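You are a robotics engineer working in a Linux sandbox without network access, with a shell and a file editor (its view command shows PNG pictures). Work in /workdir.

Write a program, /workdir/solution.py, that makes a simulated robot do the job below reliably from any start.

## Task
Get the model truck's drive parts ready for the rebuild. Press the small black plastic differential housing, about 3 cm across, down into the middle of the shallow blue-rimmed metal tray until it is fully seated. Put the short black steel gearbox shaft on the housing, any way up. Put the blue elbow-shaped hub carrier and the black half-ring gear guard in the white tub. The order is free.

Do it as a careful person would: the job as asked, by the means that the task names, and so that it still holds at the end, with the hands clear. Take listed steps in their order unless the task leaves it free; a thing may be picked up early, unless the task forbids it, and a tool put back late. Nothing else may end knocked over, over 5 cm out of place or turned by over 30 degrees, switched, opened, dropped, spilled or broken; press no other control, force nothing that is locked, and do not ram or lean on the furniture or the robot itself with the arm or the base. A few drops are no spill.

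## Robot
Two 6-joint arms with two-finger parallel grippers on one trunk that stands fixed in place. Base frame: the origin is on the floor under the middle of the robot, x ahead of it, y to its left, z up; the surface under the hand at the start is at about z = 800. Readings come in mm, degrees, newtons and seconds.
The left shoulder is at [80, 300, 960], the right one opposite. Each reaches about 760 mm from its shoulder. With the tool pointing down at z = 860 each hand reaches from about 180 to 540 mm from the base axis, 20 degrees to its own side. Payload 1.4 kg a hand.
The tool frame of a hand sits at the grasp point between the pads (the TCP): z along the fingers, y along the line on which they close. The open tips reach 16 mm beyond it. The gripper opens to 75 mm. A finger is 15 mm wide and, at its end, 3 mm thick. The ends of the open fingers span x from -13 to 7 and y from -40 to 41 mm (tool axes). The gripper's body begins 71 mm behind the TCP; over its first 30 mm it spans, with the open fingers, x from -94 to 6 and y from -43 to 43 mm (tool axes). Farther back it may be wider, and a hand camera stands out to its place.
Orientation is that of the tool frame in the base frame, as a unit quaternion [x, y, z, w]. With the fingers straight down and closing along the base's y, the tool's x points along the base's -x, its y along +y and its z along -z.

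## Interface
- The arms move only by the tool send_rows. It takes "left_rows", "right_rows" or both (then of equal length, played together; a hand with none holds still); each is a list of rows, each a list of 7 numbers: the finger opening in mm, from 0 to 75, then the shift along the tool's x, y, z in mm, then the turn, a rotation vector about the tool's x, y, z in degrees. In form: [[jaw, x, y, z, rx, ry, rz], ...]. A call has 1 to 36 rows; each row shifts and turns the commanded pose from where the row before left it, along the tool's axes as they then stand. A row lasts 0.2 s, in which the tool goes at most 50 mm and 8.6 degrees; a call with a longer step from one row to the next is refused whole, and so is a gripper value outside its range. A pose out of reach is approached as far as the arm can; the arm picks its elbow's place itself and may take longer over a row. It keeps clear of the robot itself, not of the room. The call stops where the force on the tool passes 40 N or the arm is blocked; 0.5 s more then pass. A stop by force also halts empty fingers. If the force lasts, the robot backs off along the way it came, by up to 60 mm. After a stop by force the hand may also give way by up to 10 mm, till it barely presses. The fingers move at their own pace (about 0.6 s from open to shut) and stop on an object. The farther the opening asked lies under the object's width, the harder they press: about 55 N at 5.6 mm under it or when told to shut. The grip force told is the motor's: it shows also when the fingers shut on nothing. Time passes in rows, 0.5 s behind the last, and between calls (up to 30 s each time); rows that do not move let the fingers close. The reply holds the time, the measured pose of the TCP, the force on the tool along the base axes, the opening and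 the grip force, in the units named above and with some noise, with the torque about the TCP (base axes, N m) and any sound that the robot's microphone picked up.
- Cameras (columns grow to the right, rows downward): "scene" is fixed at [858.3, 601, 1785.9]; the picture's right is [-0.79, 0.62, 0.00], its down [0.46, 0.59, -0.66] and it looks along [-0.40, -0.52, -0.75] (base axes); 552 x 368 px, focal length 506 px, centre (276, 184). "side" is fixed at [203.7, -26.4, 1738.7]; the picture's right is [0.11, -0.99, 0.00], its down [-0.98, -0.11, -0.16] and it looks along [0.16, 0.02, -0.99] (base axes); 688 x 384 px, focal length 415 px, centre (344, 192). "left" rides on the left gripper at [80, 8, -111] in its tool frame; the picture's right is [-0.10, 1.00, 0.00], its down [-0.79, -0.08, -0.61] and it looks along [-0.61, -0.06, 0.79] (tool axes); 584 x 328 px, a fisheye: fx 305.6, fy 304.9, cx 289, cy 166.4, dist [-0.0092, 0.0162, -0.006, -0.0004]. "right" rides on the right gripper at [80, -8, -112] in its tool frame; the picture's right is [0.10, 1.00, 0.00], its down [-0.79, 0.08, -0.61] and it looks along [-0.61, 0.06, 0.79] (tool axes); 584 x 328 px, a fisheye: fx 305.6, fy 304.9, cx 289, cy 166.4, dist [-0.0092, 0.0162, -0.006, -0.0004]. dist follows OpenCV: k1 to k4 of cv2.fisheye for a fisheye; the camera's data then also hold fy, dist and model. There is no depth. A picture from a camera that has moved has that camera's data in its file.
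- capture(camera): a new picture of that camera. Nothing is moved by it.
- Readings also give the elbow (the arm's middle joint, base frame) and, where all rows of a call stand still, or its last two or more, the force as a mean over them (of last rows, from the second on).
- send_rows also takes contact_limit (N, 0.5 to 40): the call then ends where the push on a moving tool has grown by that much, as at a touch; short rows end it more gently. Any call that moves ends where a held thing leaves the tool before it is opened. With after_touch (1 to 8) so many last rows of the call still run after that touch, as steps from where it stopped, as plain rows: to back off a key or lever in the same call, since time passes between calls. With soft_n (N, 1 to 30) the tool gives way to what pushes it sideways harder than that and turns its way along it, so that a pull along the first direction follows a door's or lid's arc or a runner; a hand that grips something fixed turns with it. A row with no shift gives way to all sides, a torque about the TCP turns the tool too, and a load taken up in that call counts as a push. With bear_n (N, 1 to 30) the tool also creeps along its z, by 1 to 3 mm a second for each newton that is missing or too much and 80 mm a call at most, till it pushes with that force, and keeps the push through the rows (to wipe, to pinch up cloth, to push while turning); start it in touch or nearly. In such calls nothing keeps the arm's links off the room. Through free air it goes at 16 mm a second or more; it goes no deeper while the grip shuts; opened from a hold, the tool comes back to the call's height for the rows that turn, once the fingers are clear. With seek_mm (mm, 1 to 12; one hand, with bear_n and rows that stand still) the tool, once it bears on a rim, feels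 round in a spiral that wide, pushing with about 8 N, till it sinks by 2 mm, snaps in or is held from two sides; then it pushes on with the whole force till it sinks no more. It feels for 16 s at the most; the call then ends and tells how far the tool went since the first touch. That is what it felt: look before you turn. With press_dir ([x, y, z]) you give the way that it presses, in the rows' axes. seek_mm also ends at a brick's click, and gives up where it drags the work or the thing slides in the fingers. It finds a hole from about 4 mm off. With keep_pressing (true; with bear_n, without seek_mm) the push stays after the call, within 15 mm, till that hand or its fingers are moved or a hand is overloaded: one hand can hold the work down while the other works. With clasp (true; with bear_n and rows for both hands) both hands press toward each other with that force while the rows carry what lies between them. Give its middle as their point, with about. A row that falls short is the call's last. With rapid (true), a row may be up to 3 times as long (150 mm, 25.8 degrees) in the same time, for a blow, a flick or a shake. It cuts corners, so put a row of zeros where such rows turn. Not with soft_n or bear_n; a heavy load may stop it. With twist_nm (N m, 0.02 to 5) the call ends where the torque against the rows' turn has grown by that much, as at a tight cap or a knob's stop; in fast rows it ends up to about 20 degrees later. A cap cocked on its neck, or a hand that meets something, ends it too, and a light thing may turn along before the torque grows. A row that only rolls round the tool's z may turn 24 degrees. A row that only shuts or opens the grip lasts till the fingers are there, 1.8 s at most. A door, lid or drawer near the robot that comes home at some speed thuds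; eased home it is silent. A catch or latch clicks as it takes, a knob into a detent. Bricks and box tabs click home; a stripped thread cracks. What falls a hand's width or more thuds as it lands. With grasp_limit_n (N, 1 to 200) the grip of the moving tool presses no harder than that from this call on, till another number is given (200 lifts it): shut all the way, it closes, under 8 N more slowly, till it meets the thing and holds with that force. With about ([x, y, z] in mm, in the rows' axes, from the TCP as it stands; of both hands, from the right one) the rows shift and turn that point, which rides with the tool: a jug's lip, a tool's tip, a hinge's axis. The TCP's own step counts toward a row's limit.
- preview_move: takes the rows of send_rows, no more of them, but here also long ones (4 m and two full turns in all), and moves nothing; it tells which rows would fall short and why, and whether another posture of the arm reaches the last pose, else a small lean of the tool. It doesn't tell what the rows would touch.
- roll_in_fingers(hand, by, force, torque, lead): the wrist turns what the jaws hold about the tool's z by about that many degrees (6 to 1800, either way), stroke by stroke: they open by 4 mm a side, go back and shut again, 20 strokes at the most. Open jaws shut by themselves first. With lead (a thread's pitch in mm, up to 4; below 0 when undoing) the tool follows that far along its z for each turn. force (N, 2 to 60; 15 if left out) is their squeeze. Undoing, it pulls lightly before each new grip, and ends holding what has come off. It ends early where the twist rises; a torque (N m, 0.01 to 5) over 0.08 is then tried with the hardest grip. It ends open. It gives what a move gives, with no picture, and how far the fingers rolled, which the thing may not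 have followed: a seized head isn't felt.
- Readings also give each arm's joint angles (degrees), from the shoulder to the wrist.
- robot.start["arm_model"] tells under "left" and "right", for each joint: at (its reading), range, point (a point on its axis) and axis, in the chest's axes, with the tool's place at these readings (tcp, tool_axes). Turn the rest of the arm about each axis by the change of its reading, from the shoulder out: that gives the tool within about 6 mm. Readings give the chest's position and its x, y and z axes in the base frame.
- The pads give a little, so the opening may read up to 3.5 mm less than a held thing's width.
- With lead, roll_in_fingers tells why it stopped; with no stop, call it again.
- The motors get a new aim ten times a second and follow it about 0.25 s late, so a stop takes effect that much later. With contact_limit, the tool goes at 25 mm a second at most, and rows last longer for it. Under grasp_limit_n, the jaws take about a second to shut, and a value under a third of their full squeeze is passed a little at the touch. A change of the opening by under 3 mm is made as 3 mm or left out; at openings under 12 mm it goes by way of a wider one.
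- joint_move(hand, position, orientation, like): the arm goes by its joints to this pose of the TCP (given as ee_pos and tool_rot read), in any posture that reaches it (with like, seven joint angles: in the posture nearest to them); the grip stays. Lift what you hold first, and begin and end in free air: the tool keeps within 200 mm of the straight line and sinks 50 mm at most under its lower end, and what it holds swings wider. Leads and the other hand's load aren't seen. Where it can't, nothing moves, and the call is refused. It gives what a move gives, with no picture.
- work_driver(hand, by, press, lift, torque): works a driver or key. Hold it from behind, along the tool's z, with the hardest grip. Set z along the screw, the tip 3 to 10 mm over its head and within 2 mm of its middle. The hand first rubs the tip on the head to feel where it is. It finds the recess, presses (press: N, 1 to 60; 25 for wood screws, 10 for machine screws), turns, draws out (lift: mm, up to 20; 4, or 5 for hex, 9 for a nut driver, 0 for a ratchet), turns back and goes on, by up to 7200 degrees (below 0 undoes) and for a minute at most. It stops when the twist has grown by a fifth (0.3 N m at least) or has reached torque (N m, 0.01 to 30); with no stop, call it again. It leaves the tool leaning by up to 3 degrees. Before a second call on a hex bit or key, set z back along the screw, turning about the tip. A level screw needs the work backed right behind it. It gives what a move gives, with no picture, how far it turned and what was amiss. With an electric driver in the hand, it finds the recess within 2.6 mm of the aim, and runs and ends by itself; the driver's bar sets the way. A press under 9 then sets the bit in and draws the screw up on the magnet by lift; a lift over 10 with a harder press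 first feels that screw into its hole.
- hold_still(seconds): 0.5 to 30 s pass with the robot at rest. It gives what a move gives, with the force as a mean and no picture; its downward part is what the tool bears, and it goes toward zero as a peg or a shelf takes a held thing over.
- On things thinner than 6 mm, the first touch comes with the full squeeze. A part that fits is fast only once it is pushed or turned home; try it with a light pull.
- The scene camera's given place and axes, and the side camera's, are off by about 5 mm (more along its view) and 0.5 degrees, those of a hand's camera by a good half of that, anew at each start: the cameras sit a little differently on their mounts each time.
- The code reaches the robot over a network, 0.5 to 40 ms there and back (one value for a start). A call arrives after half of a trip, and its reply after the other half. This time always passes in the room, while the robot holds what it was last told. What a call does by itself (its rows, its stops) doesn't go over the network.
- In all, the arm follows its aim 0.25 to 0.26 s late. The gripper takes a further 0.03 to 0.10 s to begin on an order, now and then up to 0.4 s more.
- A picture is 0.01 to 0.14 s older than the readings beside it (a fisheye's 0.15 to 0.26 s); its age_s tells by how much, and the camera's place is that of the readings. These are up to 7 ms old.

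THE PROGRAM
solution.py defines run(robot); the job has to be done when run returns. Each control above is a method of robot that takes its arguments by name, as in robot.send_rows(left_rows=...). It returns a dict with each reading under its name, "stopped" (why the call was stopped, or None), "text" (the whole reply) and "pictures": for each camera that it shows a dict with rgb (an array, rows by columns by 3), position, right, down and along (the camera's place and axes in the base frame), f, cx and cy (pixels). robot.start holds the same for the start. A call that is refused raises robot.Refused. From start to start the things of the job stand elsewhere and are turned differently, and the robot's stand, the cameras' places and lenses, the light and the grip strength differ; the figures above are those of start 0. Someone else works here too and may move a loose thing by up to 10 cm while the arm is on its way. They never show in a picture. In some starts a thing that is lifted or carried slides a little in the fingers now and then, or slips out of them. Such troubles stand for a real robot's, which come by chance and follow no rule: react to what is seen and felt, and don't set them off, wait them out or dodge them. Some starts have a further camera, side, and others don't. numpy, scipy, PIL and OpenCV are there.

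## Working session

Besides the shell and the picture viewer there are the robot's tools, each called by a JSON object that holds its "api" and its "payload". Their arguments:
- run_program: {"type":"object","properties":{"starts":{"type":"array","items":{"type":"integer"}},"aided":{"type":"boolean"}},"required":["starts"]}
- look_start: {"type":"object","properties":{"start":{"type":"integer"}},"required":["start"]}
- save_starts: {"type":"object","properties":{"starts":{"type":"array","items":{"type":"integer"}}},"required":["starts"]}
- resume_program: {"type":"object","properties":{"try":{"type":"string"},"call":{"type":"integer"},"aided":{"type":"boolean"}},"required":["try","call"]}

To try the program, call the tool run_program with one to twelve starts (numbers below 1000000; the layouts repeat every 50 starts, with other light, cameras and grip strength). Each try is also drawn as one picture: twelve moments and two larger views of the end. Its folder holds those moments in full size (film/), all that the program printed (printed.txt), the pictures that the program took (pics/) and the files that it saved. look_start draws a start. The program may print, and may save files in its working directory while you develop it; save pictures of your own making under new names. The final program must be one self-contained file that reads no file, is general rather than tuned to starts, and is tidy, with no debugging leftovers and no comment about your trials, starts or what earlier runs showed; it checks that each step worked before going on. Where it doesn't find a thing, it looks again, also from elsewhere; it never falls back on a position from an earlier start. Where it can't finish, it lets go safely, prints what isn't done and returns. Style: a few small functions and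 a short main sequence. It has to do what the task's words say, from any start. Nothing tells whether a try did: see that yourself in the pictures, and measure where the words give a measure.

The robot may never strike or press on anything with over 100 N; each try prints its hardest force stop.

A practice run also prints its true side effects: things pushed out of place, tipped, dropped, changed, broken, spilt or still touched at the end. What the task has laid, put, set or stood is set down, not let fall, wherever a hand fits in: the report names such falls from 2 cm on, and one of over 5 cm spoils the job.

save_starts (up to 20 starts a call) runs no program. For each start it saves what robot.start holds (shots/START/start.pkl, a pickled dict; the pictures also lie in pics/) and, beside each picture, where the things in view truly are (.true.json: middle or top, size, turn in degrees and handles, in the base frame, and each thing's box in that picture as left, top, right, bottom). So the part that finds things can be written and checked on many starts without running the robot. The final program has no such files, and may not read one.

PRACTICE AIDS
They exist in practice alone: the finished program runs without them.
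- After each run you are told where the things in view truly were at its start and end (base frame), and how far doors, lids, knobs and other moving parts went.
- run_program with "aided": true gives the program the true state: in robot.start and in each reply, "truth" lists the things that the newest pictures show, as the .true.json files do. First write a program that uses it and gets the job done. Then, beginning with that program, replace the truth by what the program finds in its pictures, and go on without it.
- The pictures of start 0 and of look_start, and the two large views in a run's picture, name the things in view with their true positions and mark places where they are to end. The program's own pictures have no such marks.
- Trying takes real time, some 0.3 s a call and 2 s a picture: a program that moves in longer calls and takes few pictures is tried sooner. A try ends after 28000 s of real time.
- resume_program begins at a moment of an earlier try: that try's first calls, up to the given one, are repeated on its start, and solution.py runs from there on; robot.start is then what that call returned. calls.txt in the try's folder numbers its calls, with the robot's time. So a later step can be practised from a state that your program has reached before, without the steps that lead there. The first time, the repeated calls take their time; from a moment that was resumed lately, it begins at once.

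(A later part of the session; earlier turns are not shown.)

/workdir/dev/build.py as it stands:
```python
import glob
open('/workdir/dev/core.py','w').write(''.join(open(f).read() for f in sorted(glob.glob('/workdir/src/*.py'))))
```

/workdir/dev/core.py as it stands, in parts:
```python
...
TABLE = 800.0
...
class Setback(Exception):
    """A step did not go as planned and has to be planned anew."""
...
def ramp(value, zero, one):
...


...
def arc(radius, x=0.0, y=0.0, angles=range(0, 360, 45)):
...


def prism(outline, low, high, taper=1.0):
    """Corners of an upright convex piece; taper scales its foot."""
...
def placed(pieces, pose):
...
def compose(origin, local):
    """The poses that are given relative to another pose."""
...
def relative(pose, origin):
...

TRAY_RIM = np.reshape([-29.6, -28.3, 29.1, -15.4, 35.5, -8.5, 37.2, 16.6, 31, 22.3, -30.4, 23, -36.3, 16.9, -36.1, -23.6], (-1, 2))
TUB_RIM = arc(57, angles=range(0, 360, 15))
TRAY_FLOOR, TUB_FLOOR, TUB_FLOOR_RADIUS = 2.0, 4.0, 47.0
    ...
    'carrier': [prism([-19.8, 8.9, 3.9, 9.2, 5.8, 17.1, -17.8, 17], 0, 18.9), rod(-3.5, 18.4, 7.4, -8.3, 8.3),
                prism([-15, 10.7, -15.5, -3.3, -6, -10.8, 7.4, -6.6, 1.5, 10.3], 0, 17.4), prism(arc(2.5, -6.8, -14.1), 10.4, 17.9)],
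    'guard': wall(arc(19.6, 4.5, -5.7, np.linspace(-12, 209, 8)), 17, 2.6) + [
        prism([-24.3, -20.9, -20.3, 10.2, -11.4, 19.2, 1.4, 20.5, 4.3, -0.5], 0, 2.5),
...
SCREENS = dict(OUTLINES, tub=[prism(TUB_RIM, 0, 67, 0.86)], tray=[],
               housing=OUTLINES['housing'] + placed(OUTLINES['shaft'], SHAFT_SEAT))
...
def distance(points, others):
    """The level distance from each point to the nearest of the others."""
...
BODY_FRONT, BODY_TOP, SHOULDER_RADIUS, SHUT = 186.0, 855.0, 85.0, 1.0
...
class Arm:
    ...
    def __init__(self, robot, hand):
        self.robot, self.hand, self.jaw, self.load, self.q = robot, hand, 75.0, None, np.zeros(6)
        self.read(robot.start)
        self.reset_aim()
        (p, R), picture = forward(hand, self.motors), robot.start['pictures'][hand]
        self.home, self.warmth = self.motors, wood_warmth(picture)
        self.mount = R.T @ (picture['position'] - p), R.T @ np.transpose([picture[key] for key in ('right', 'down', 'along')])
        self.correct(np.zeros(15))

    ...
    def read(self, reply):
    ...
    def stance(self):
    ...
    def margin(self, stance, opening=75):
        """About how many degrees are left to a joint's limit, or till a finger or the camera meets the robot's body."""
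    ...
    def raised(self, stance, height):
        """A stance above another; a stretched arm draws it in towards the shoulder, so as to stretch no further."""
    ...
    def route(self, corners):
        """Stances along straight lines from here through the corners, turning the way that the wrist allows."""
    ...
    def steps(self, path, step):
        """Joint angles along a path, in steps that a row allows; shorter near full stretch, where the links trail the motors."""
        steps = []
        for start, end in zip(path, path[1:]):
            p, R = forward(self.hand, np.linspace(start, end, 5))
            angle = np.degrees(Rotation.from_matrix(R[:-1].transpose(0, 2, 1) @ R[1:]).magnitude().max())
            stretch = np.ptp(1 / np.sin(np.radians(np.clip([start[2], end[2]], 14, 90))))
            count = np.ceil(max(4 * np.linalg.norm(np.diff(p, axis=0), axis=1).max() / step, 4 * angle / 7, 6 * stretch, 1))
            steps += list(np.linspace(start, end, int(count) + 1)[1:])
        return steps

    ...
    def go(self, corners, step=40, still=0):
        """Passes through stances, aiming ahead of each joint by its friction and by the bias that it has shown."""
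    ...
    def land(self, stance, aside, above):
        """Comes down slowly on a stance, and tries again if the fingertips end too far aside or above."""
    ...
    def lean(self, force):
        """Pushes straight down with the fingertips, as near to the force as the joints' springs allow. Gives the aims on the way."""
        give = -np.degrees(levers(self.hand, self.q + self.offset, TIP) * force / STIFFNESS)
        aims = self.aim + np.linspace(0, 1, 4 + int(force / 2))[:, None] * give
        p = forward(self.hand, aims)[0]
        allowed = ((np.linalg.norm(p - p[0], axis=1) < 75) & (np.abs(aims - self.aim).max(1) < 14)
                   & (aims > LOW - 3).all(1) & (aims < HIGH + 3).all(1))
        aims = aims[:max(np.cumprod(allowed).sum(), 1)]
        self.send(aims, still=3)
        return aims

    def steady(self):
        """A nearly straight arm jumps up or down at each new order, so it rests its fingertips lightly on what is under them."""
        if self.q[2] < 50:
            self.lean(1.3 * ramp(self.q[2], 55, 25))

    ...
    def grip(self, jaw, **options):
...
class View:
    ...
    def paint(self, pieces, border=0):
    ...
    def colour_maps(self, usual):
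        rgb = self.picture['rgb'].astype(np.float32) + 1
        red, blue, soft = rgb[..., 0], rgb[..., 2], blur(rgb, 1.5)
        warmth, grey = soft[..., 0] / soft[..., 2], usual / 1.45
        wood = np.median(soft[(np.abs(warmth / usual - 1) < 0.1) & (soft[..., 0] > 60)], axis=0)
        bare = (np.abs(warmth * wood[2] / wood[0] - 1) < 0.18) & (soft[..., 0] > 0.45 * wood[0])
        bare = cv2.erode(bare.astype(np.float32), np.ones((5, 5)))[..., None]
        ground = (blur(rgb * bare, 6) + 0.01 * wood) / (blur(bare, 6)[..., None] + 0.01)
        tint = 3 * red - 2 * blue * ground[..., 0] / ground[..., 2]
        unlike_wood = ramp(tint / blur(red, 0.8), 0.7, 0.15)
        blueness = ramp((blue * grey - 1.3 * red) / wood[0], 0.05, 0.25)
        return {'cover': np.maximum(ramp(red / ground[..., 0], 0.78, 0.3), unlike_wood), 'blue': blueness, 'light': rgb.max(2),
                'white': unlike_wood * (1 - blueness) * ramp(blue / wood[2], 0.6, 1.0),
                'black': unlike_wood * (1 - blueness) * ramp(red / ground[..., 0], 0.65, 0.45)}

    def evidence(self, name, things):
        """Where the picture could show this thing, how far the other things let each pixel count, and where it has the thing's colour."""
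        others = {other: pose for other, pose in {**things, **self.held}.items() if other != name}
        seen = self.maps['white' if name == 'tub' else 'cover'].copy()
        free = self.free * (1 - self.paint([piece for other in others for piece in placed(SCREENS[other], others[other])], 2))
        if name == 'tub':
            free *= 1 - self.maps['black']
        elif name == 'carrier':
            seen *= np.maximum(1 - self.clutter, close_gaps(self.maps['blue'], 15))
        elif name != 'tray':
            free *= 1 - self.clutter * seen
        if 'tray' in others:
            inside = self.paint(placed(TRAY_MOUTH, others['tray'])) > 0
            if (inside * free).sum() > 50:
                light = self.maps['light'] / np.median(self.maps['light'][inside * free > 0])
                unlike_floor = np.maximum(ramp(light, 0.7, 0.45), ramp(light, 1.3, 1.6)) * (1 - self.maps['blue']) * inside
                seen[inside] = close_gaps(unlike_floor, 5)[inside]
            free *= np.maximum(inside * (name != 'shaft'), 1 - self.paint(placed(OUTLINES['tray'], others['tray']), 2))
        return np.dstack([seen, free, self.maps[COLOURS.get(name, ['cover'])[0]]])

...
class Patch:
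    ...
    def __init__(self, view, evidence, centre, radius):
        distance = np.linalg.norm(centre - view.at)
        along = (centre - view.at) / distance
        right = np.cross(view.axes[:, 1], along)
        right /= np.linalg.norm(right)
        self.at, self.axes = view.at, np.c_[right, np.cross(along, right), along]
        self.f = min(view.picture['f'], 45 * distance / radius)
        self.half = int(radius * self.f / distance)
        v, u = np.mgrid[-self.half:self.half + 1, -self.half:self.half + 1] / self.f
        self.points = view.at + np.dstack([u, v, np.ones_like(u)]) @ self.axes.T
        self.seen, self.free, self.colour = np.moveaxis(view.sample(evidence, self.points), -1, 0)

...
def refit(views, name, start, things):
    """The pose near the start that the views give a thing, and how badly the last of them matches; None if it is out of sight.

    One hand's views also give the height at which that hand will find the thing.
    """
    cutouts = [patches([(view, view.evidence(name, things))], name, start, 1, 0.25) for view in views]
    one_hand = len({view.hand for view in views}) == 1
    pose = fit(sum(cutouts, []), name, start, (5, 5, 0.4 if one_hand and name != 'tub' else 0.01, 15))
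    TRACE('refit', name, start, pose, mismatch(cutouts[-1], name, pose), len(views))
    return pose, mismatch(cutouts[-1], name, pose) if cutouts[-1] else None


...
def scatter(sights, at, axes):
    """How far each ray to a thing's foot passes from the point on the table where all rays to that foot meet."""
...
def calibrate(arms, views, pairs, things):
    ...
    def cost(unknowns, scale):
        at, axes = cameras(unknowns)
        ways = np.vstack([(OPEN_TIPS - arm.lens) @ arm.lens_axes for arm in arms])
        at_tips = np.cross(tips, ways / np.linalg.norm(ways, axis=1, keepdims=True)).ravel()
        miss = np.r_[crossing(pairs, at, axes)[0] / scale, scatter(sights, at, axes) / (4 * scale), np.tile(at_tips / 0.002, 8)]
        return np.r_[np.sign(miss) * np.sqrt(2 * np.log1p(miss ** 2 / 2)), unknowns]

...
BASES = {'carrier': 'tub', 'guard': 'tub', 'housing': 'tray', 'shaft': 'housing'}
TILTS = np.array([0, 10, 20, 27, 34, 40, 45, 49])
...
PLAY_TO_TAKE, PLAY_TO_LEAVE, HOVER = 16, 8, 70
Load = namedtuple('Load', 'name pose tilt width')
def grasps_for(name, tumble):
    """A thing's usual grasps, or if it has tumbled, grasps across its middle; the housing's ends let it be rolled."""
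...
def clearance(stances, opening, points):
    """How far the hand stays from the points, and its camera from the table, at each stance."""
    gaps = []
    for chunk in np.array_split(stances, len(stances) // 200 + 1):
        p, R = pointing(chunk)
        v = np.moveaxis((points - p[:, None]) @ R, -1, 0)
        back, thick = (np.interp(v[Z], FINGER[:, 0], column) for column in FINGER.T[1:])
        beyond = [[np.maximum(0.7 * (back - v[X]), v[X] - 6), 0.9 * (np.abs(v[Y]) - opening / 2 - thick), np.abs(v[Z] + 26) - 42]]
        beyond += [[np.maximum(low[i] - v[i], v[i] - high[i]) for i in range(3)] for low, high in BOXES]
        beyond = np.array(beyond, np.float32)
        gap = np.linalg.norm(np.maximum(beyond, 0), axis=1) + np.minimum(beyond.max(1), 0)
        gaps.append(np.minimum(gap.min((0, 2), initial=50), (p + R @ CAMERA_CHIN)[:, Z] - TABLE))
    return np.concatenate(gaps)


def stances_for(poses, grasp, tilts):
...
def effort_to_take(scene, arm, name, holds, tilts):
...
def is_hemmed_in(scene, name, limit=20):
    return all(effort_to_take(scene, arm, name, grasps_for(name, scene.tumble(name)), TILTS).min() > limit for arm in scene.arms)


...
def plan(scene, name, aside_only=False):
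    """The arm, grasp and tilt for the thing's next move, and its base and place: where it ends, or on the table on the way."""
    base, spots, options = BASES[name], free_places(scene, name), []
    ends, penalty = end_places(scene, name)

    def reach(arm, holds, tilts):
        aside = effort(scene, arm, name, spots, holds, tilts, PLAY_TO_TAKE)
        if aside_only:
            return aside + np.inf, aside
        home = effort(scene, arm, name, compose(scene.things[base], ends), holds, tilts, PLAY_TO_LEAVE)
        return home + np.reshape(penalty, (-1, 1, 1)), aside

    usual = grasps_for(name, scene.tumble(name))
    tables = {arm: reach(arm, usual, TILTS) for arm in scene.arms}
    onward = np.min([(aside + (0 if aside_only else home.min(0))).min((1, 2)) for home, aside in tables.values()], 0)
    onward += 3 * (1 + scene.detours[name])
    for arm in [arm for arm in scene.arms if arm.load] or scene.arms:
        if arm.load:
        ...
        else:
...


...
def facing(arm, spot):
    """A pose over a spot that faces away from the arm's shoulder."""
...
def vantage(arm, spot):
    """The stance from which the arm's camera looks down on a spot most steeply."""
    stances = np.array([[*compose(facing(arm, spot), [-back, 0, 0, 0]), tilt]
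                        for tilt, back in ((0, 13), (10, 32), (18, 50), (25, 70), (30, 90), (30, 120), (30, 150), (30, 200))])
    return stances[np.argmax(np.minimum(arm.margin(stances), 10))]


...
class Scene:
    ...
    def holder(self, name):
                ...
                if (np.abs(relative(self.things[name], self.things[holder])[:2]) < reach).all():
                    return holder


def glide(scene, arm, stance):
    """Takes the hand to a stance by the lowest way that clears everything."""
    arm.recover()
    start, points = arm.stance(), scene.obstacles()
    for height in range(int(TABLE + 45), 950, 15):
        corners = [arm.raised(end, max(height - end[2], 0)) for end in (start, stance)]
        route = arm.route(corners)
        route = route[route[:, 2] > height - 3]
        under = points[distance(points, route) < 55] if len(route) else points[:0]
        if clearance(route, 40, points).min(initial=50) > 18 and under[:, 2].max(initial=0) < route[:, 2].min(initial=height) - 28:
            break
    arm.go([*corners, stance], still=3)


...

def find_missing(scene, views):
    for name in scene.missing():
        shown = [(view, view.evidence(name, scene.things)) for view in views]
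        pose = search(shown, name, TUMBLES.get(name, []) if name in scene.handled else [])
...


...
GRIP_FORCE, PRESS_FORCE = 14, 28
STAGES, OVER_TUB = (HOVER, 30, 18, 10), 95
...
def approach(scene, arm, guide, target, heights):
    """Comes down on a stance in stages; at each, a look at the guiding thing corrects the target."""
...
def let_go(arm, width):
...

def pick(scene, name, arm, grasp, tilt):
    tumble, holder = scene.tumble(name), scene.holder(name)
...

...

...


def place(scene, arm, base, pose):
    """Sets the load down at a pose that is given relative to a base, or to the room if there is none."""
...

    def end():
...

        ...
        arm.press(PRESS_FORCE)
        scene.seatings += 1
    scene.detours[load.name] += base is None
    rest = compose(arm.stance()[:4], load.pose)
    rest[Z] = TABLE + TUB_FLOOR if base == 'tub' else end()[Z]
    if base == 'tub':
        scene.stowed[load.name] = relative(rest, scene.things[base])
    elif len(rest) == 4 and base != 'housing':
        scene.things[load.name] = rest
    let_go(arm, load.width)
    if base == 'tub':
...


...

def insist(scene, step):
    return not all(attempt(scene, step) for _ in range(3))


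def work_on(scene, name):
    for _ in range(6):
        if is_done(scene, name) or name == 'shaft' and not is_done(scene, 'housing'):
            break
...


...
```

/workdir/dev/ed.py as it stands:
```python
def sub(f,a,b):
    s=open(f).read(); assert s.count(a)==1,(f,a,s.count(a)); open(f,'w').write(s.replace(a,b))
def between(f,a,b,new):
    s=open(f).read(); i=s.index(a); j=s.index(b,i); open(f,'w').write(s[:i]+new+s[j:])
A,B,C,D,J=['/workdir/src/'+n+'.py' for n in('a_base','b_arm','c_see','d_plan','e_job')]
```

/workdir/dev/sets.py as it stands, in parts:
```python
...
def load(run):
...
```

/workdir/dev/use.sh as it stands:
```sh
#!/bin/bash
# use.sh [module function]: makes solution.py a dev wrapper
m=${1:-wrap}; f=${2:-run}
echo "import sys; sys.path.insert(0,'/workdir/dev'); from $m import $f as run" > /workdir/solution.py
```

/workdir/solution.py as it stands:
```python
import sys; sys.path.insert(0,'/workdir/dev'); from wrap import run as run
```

```bash
cd /workdir && cat dev/final.py && python dev/final.py && python - <<'E'
import ast,re,collections
s=open('/workdir/solution.py').read(); t=ast.parse(s)
cnt=collections.Counter(re.findall(r'[A-Za-z_]\w*',s))
defs=[n.name for n in ast.walk(t) if isinstance(n,(ast.FunctionDef,ast.ClassDef))]+[n.id for n in ast.walk(t) if isinstance(n,ast.Name) and isinstance(n.ctx,ast.Store)]+[n.attr for n in ast.walk(t) if isinstance(n,ast.Attribute) and isinstance(n.ctx,ast.Store)]
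print('once:',sorted({d for d in defs if cnt[d]==1}))
top={n.name for n in t.body if isinstance(n,(ast.FunctionDef,ast.ClassDef))}
for f in ast.walk(t):
    if isinstance(f,ast.FunctionDef):
        st={n.id for n in ast.walk(f) if isinstance(n,ast.Name) and isinstance(n.ctx,ast.Store)}|{a.arg for a in f.args.args}
        ld={n.id for n in ast.walk(f) if isinstance(n,ast.Name) and isinstance(n.ctx,ast.Load)}
        if st-ld-{'_','self'}: print('unused',f.name,st-ld-{'_','self'})
        if st&top: print('shadow',f.name,st&top)
        if f.end_lineno-f.lineno>22: print('long',f.name,f.end_lineno-f.lineno)
L=s.split('\n'); print(len(L),'lines; >125:',sum(len(l)>125 for l in L),'>130:',sum(len(l)>130 for l in L),'max',max(map(len,L)))
for i,l in enumerate(L):
    if len(l)>125: print(i+1,len(l),l.strip()[:60])
E
```

```text
"""writes the self-contained solution.py"""
import glob,re
s=''.join(open(f).read() for f in sorted(glob.glob('/workdir/src/*.py')))
s=''.join(l for l in s.splitlines(True) if not re.match(r'\s*TRACE\(',l))
assert 'TRACE' not in s
open('/workdir/solution.py','w').write(s); compile(s,'solution.py','exec'); print(len(s.splitlines()),'lines')
1273 lines
once: ['run']
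long calibrate 30
long plan 25
long pick 25
long place 30
shadow __init__ {'distance'}
1274 lines; >125: 17 >130: 5 max 138
97 131 TRAY_RIM = np.reshape([-29.6, -28.3, 29.1, -15.4, 35.5, -8.5
104 133 prism([-15, 10.7, -15.5, -3.3, -6, -10.8, 7.4, -6.6, 1.5, 10
217 126 self.mount = R.T @ (picture['position'] - p), R.T @ np.trans
294 129 """Joint angles along a path, in steps that a row allows; sh
353 133 """Pushes straight down with the fingertips, as near to the 
364 129 """A nearly straight arm jumps up or down at each new order,
452 127 return {'cover': np.maximum(ramp(red / ground[..., 0], 0.78,
457 138 """Where the picture could show this thing, how far the othe
460 126 free = self.free * (1 - self.paint([piece for other in other
596 127 """The pose near the start that the views give a thing, and 
721 128 miss = np.r_[crossing(pairs, at, axes)[0] / scale, scatter(s
775 130 beyond = [[np.maximum(0.7 * (back - v[X]), v[X] - 6), 0.9 * 
808 129 return all(effort_to_take(scene, arm, name, grasps_for(name,
850 127 """The arm, grasp and tilt for the thing's next move, and it
900 126 for tilt, back in ((0, 13), (10, 32), (18, 50), (25, 70), (3
963 131 if clearance(route, 40, points).min(initial=50) > 18 and und
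1088 126 approach(scene, arm, holder or name, target, [OVER_TUB - TUB
```

```bash
cd /workdir && python - <<'E'
import sys; sys.path.insert(0,'dev')
from ed import *
sub(A,"35.5, -8.5, 37.2, 16.6, 31, 22.3, -30.4, 23, -36.3, 16.9, -36.1, -23.6], (-1, 2))","35.5, -8.5, 37.2, 16.6,\n                       31, 22.3, -30.4, 23, -36.3, 16.9, -36.1, -23.6], (-1, 2))")
sub(A,"0, 17.4), prism(arc(2.5, -6.8, -14.1), 10.4, 17.9)],","0, 17.4),\n                prism(arc(2.5, -6.8, -14.1), 10.4, 17.9)],")
sub(B,"""        self.mount = R.T @ (picture['position'] - p), R.T @ np.transpose([picture[key] for key in ('right', 'down', 'along')])
""","""        axes = np.transpose([picture[key] for key in ('right', 'down', 'along')])
        self.mount = R.T @ (picture['position'] - p), R.T @ axes
""")
sub(B,"Joint angles along a path, in steps that a row allows; shorter near full stretch, where the links trail the motors.","Joint angles along a path, a row apart; closer near full stretch, where the links trail the motors.")
sub(B,"Pushes straight down with the fingertips, as near to the force as the joints' springs allow. Gives the aims on the way.","Pushes straight down, as near to the force as the joints' springs allow. Gives the aims on the way.")
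sub(B,"A nearly straight arm jumps up or down at each new order, so it rests its fingertips lightly on what is under them.","A nearly straight arm jumps up or down at each new order, so it rests its fingertips lightly on the ground.")
sub(C,"""        return {'cover': np.maximum(ramp(red / ground[..., 0], 0.78, 0.3), unlike_wood), 'blue': blueness, 'light': rgb.max(2),
""","""        return {'cover': np.maximum(ramp(red / ground[..., 0], 0.78, 0.3), unlike_wood),
                'blue': blueness, 'light': rgb.max(2),
""")
sub(C,"Where the picture could show this thing, how far the other things let each pixel count, and where it has the thing's colour.","Where the picture could show this thing, how far each pixel counts, and where it has the thing's colour.")
sub(C,"""        free = self.free * (1 - self.paint([piece for other in others for piece in placed(SCREENS[other], others[other])], 2))
""","""        screens = [piece for other, pose in others.items() for piece in placed(SCREENS[other], pose)]
        free = self.free * (1 - self.paint(screens, 2))
""")
sub(C,"The pose near the start that the views give a thing, and how badly the last of them matches; None if it is out of sight.","A thing's pose near the start by these views, and how badly the last of them matches; None if it is out of sight.")
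sub(C,"""scatter(sights, at, axes) / (4 * scale), np.tile(at_tips / 0.002, 8)]""","""scatter(sights, at, axes) / (4 * scale),
                     np.tile(at_tips / 0.002, 8)]""")
sub(C,"""        distance = np.linalg.norm(centre - view.at)
        along = (centre - view.at) / distance""","""        length = np.linalg.norm(centre - view.at)
        along = (centre - view.at) / length""")
sub(C,"45 * distance / radius)","45 * length / radius)")
sub(C,"int(radius * self.f / distance)","int(radius * self.f / length)")
sub(D,"""0.9 * (np.abs(v[Y]) - opening / 2 - thick), np.abs(v[Z] + 26) - 42]]""","""0.9 * (np.abs(v[Y]) - opening / 2 - thick),
                   np.abs(v[Z] + 26) - 42]]""")
sub(D,"""    return all(effort_to_take(scene, arm, name, grasps_for(name, scene.tumble(name)), TILTS).min() > limit for arm in scene.arms)""","""    holds = grasps_for(name, scene.tumble(name))
    return all(effort_to_take(scene, arm, name, holds, TILTS).min() > limit for arm in scene.arms)""")
sub(D,"The arm, grasp and tilt for the thing's next move, and its base and place: where it ends, or on the table on the way.","The arm, grasp and tilt for the thing's next move, and its base and place: where it ends, or the table on the way.")
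between(D,"    stances = np.array([[*compose(facing","    return stances[np.argmax(np.minimum(arm.margin(stances), 10))]","""    leans = (0, 13), (10, 32), (18, 50), (25, 70), (30, 90), (30, 120), (30, 150), (30, 200)
    stances = np.array([[*compose(facing(arm, spot), [-back, 0, 0, 0]), tilt] for tilt, back in leans])
""")
sub(J,"""        under = points[distance(points, route) < 55] if len(route) else points[:0]
        if clearance(route, 40, points).min(initial=50) > 18 and under[:, 2].max(initial=0) < route[:, 2].min(initial=height) - 28:
""","""        under = points[distance(points, route) < 55] if len(route) else points[:0]
        headroom = route[:, 2].min(initial=height) - under[:, 2].max(initial=0)
        if clearance(route, 40, points).min(initial=50) > 18 and headroom > 28:
""")
sub(J,"""                    return holder
""","""                    return holder

    def note_rest(self, name, base, pose):
        \"\"\"Notes where a thing has been set down; a tumbled one, or the shaft on the housing, has to be seen first.\"\"\"
        self.seatings += base == 'tray'
        self.detours[name] += base is None
        if base == 'tub':
            self.stowed[name] = relative(pose, self.things[base])
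        elif len(pose) == 4 and base != 'housing':
            self.things[name] = pose
""")
between(J,"def pick(","def place(",'''def close_on(arm, name, pose, grasp):
    """Shuts the fingers on a thing and checks the hold. Gives the thing's pose in the hand."""
    spot, tumble = compose(pose, grasp[:4]), pose[4:]
    ahead = relative(arm.stance()[:4], spot)[X]
    arm.grip(0, grasp_limit_n=GRIP_FORCE)
    above, exacting = arm.stance()[Z] - spot[Z], BASES[name] != 'tub' and not len(tumble)
    TRACE('gripped', arm, name, grasp, ahead, above)
    if arm.opening < SHUT or above > 5 or exacting and (above > 3.5 or abs(arm.opening - grasp[4]) > 4):
        let_go(arm, grasp[4] + 8)
        raise Setback(f'missed the {name}')
    return np.r_[relative(np.zeros(4), grasp[:4]) - [ahead, 0, above, 0], tumble]


def pick(scene, name, arm, grasp, tilt):
    """Takes a thing up from the table, the tray or the tub."""
    def target():
        return stances_for(scene.things[name], grasp, tilt)[0]

    holder, delicate = scene.holder(name), BASES[name] != 'tub'
    arm.jaw = min(grasp[4] + PLAY_TO_TAKE, 75)
    scene.failures[arm.hand, *grasp] += 1
    heights = [OVER_TUB - TUB_FLOOR] if holder == 'tub' else STAGES[:4 if delicate else 2]
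    approach(scene, arm, holder or name, target, heights)
    scene.handled.add(name)
    arm.land(target(), *((2.5, 2.5) if delicate else (4, 3)))
    arm.steady()
    pose = close_on(arm, name, scene.things.pop(name), grasp)
    arm.load = Load(name, pose, tilt, max(arm.opening, grasp[4]))
    if holder == 'tray':
        scene.seated_views = {}
    arm.go(arm.raised(arm.stance(), OVER_TUB if holder == 'tub' else 30), step=8, still=1)
    TRACE('lifted', arm)
    scene.failures.clear()


''')
between(J,"        scene.seatings += 1\n","    let_go(arm, load.width)","""    rest = compose(arm.stance()[:4], load.pose)
    rest[Z] = TABLE + TUB_FLOOR if base == 'tub' else end()[Z]
    scene.note_rest(load.name, base, rest)
""")
sub(J,"def insist(scene, step):\n","def insist(scene, step):\n    \"\"\"Tries a step up to three times, and tells whether it worked.\"\"\"\n")
sub(J,"def work_on(scene, name):\n","def work_on(scene, name):\n    \"\"\"Moves a thing on till it is in its place or out of sight or reach, and ends with empty hands.\"\"\"\n")
sub(J,"def find_missing(scene, views):\n","def find_missing(scene, views):\n    \"\"\"Searches the views for all missing things; those that have been held may have tumbled.\"\"\"\n")
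E
grep -n "failures\[" src/*.py; python --version; python dev/build.py && python dev/final.py && awk 'length>125{print FILENAME":"FNR": "length}' solution.py; sed -n '/^def place(/,/^def look_into_tub/p' solution.py
```

```text
src/d_plan.py:71:    failures = [[4 * scene.failures[arm.hand, *grasp]] for grasp in holds]
src/e_job.py:205:    scene.failures[arm.hand, *grasp] += 1
Python 3.13.15
1294 lines
def place(scene, arm, base, pose):
    """Sets the load down at a pose that is given relative to a base, or to the room if there is none."""
    load = arm.load

    def end():
        return compose(scene.things[base], pose) if base else pose

    def target():
        stance = stances_for(end(), relative(np.zeros(4), load.pose), load.tilt)[0]
        return np.r_[compose(stance[:4], BEFORE_PRESS), load.tilt] if base == 'tray' else stance

    if base == 'tub':
        locate(scene, base, [look_from(scene, arm, vantage(arm, scene.things[base]))])
        approach(scene, arm, base, target, [OVER_TUB - pose[Z]])
        arm.land(target(), 4, 4)
    else:
        approach(scene, arm, 'tray' if base == 'housing' else base, target, STAGES if base else STAGES[1:2])
        arm.land(target(), 1.3 if base else 6, 1.5 if base == 'housing' else 3)
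    if base == 'tray':
        arm.press(PRESS_FORCE)
    rest = compose(arm.stance()[:4], load.pose)
    rest[Z] = TABLE + TUB_FLOOR if base == 'tub' else end()[Z]
    scene.note_rest(load.name, base, rest)
    let_go(arm, load.width)
    if base == 'tub':
        arm.go(arm.raised(target(), OVER_TUB - pose[Z]), step=15)


def look_into_tub(scene, name):
```

```bash
cd /workdir && cp -r src v/src_058; dev/use.sh; cat solution.py
```

```text
import sys; sys.path.insert(0,'/workdir/dev'); from wrap import run as run
```

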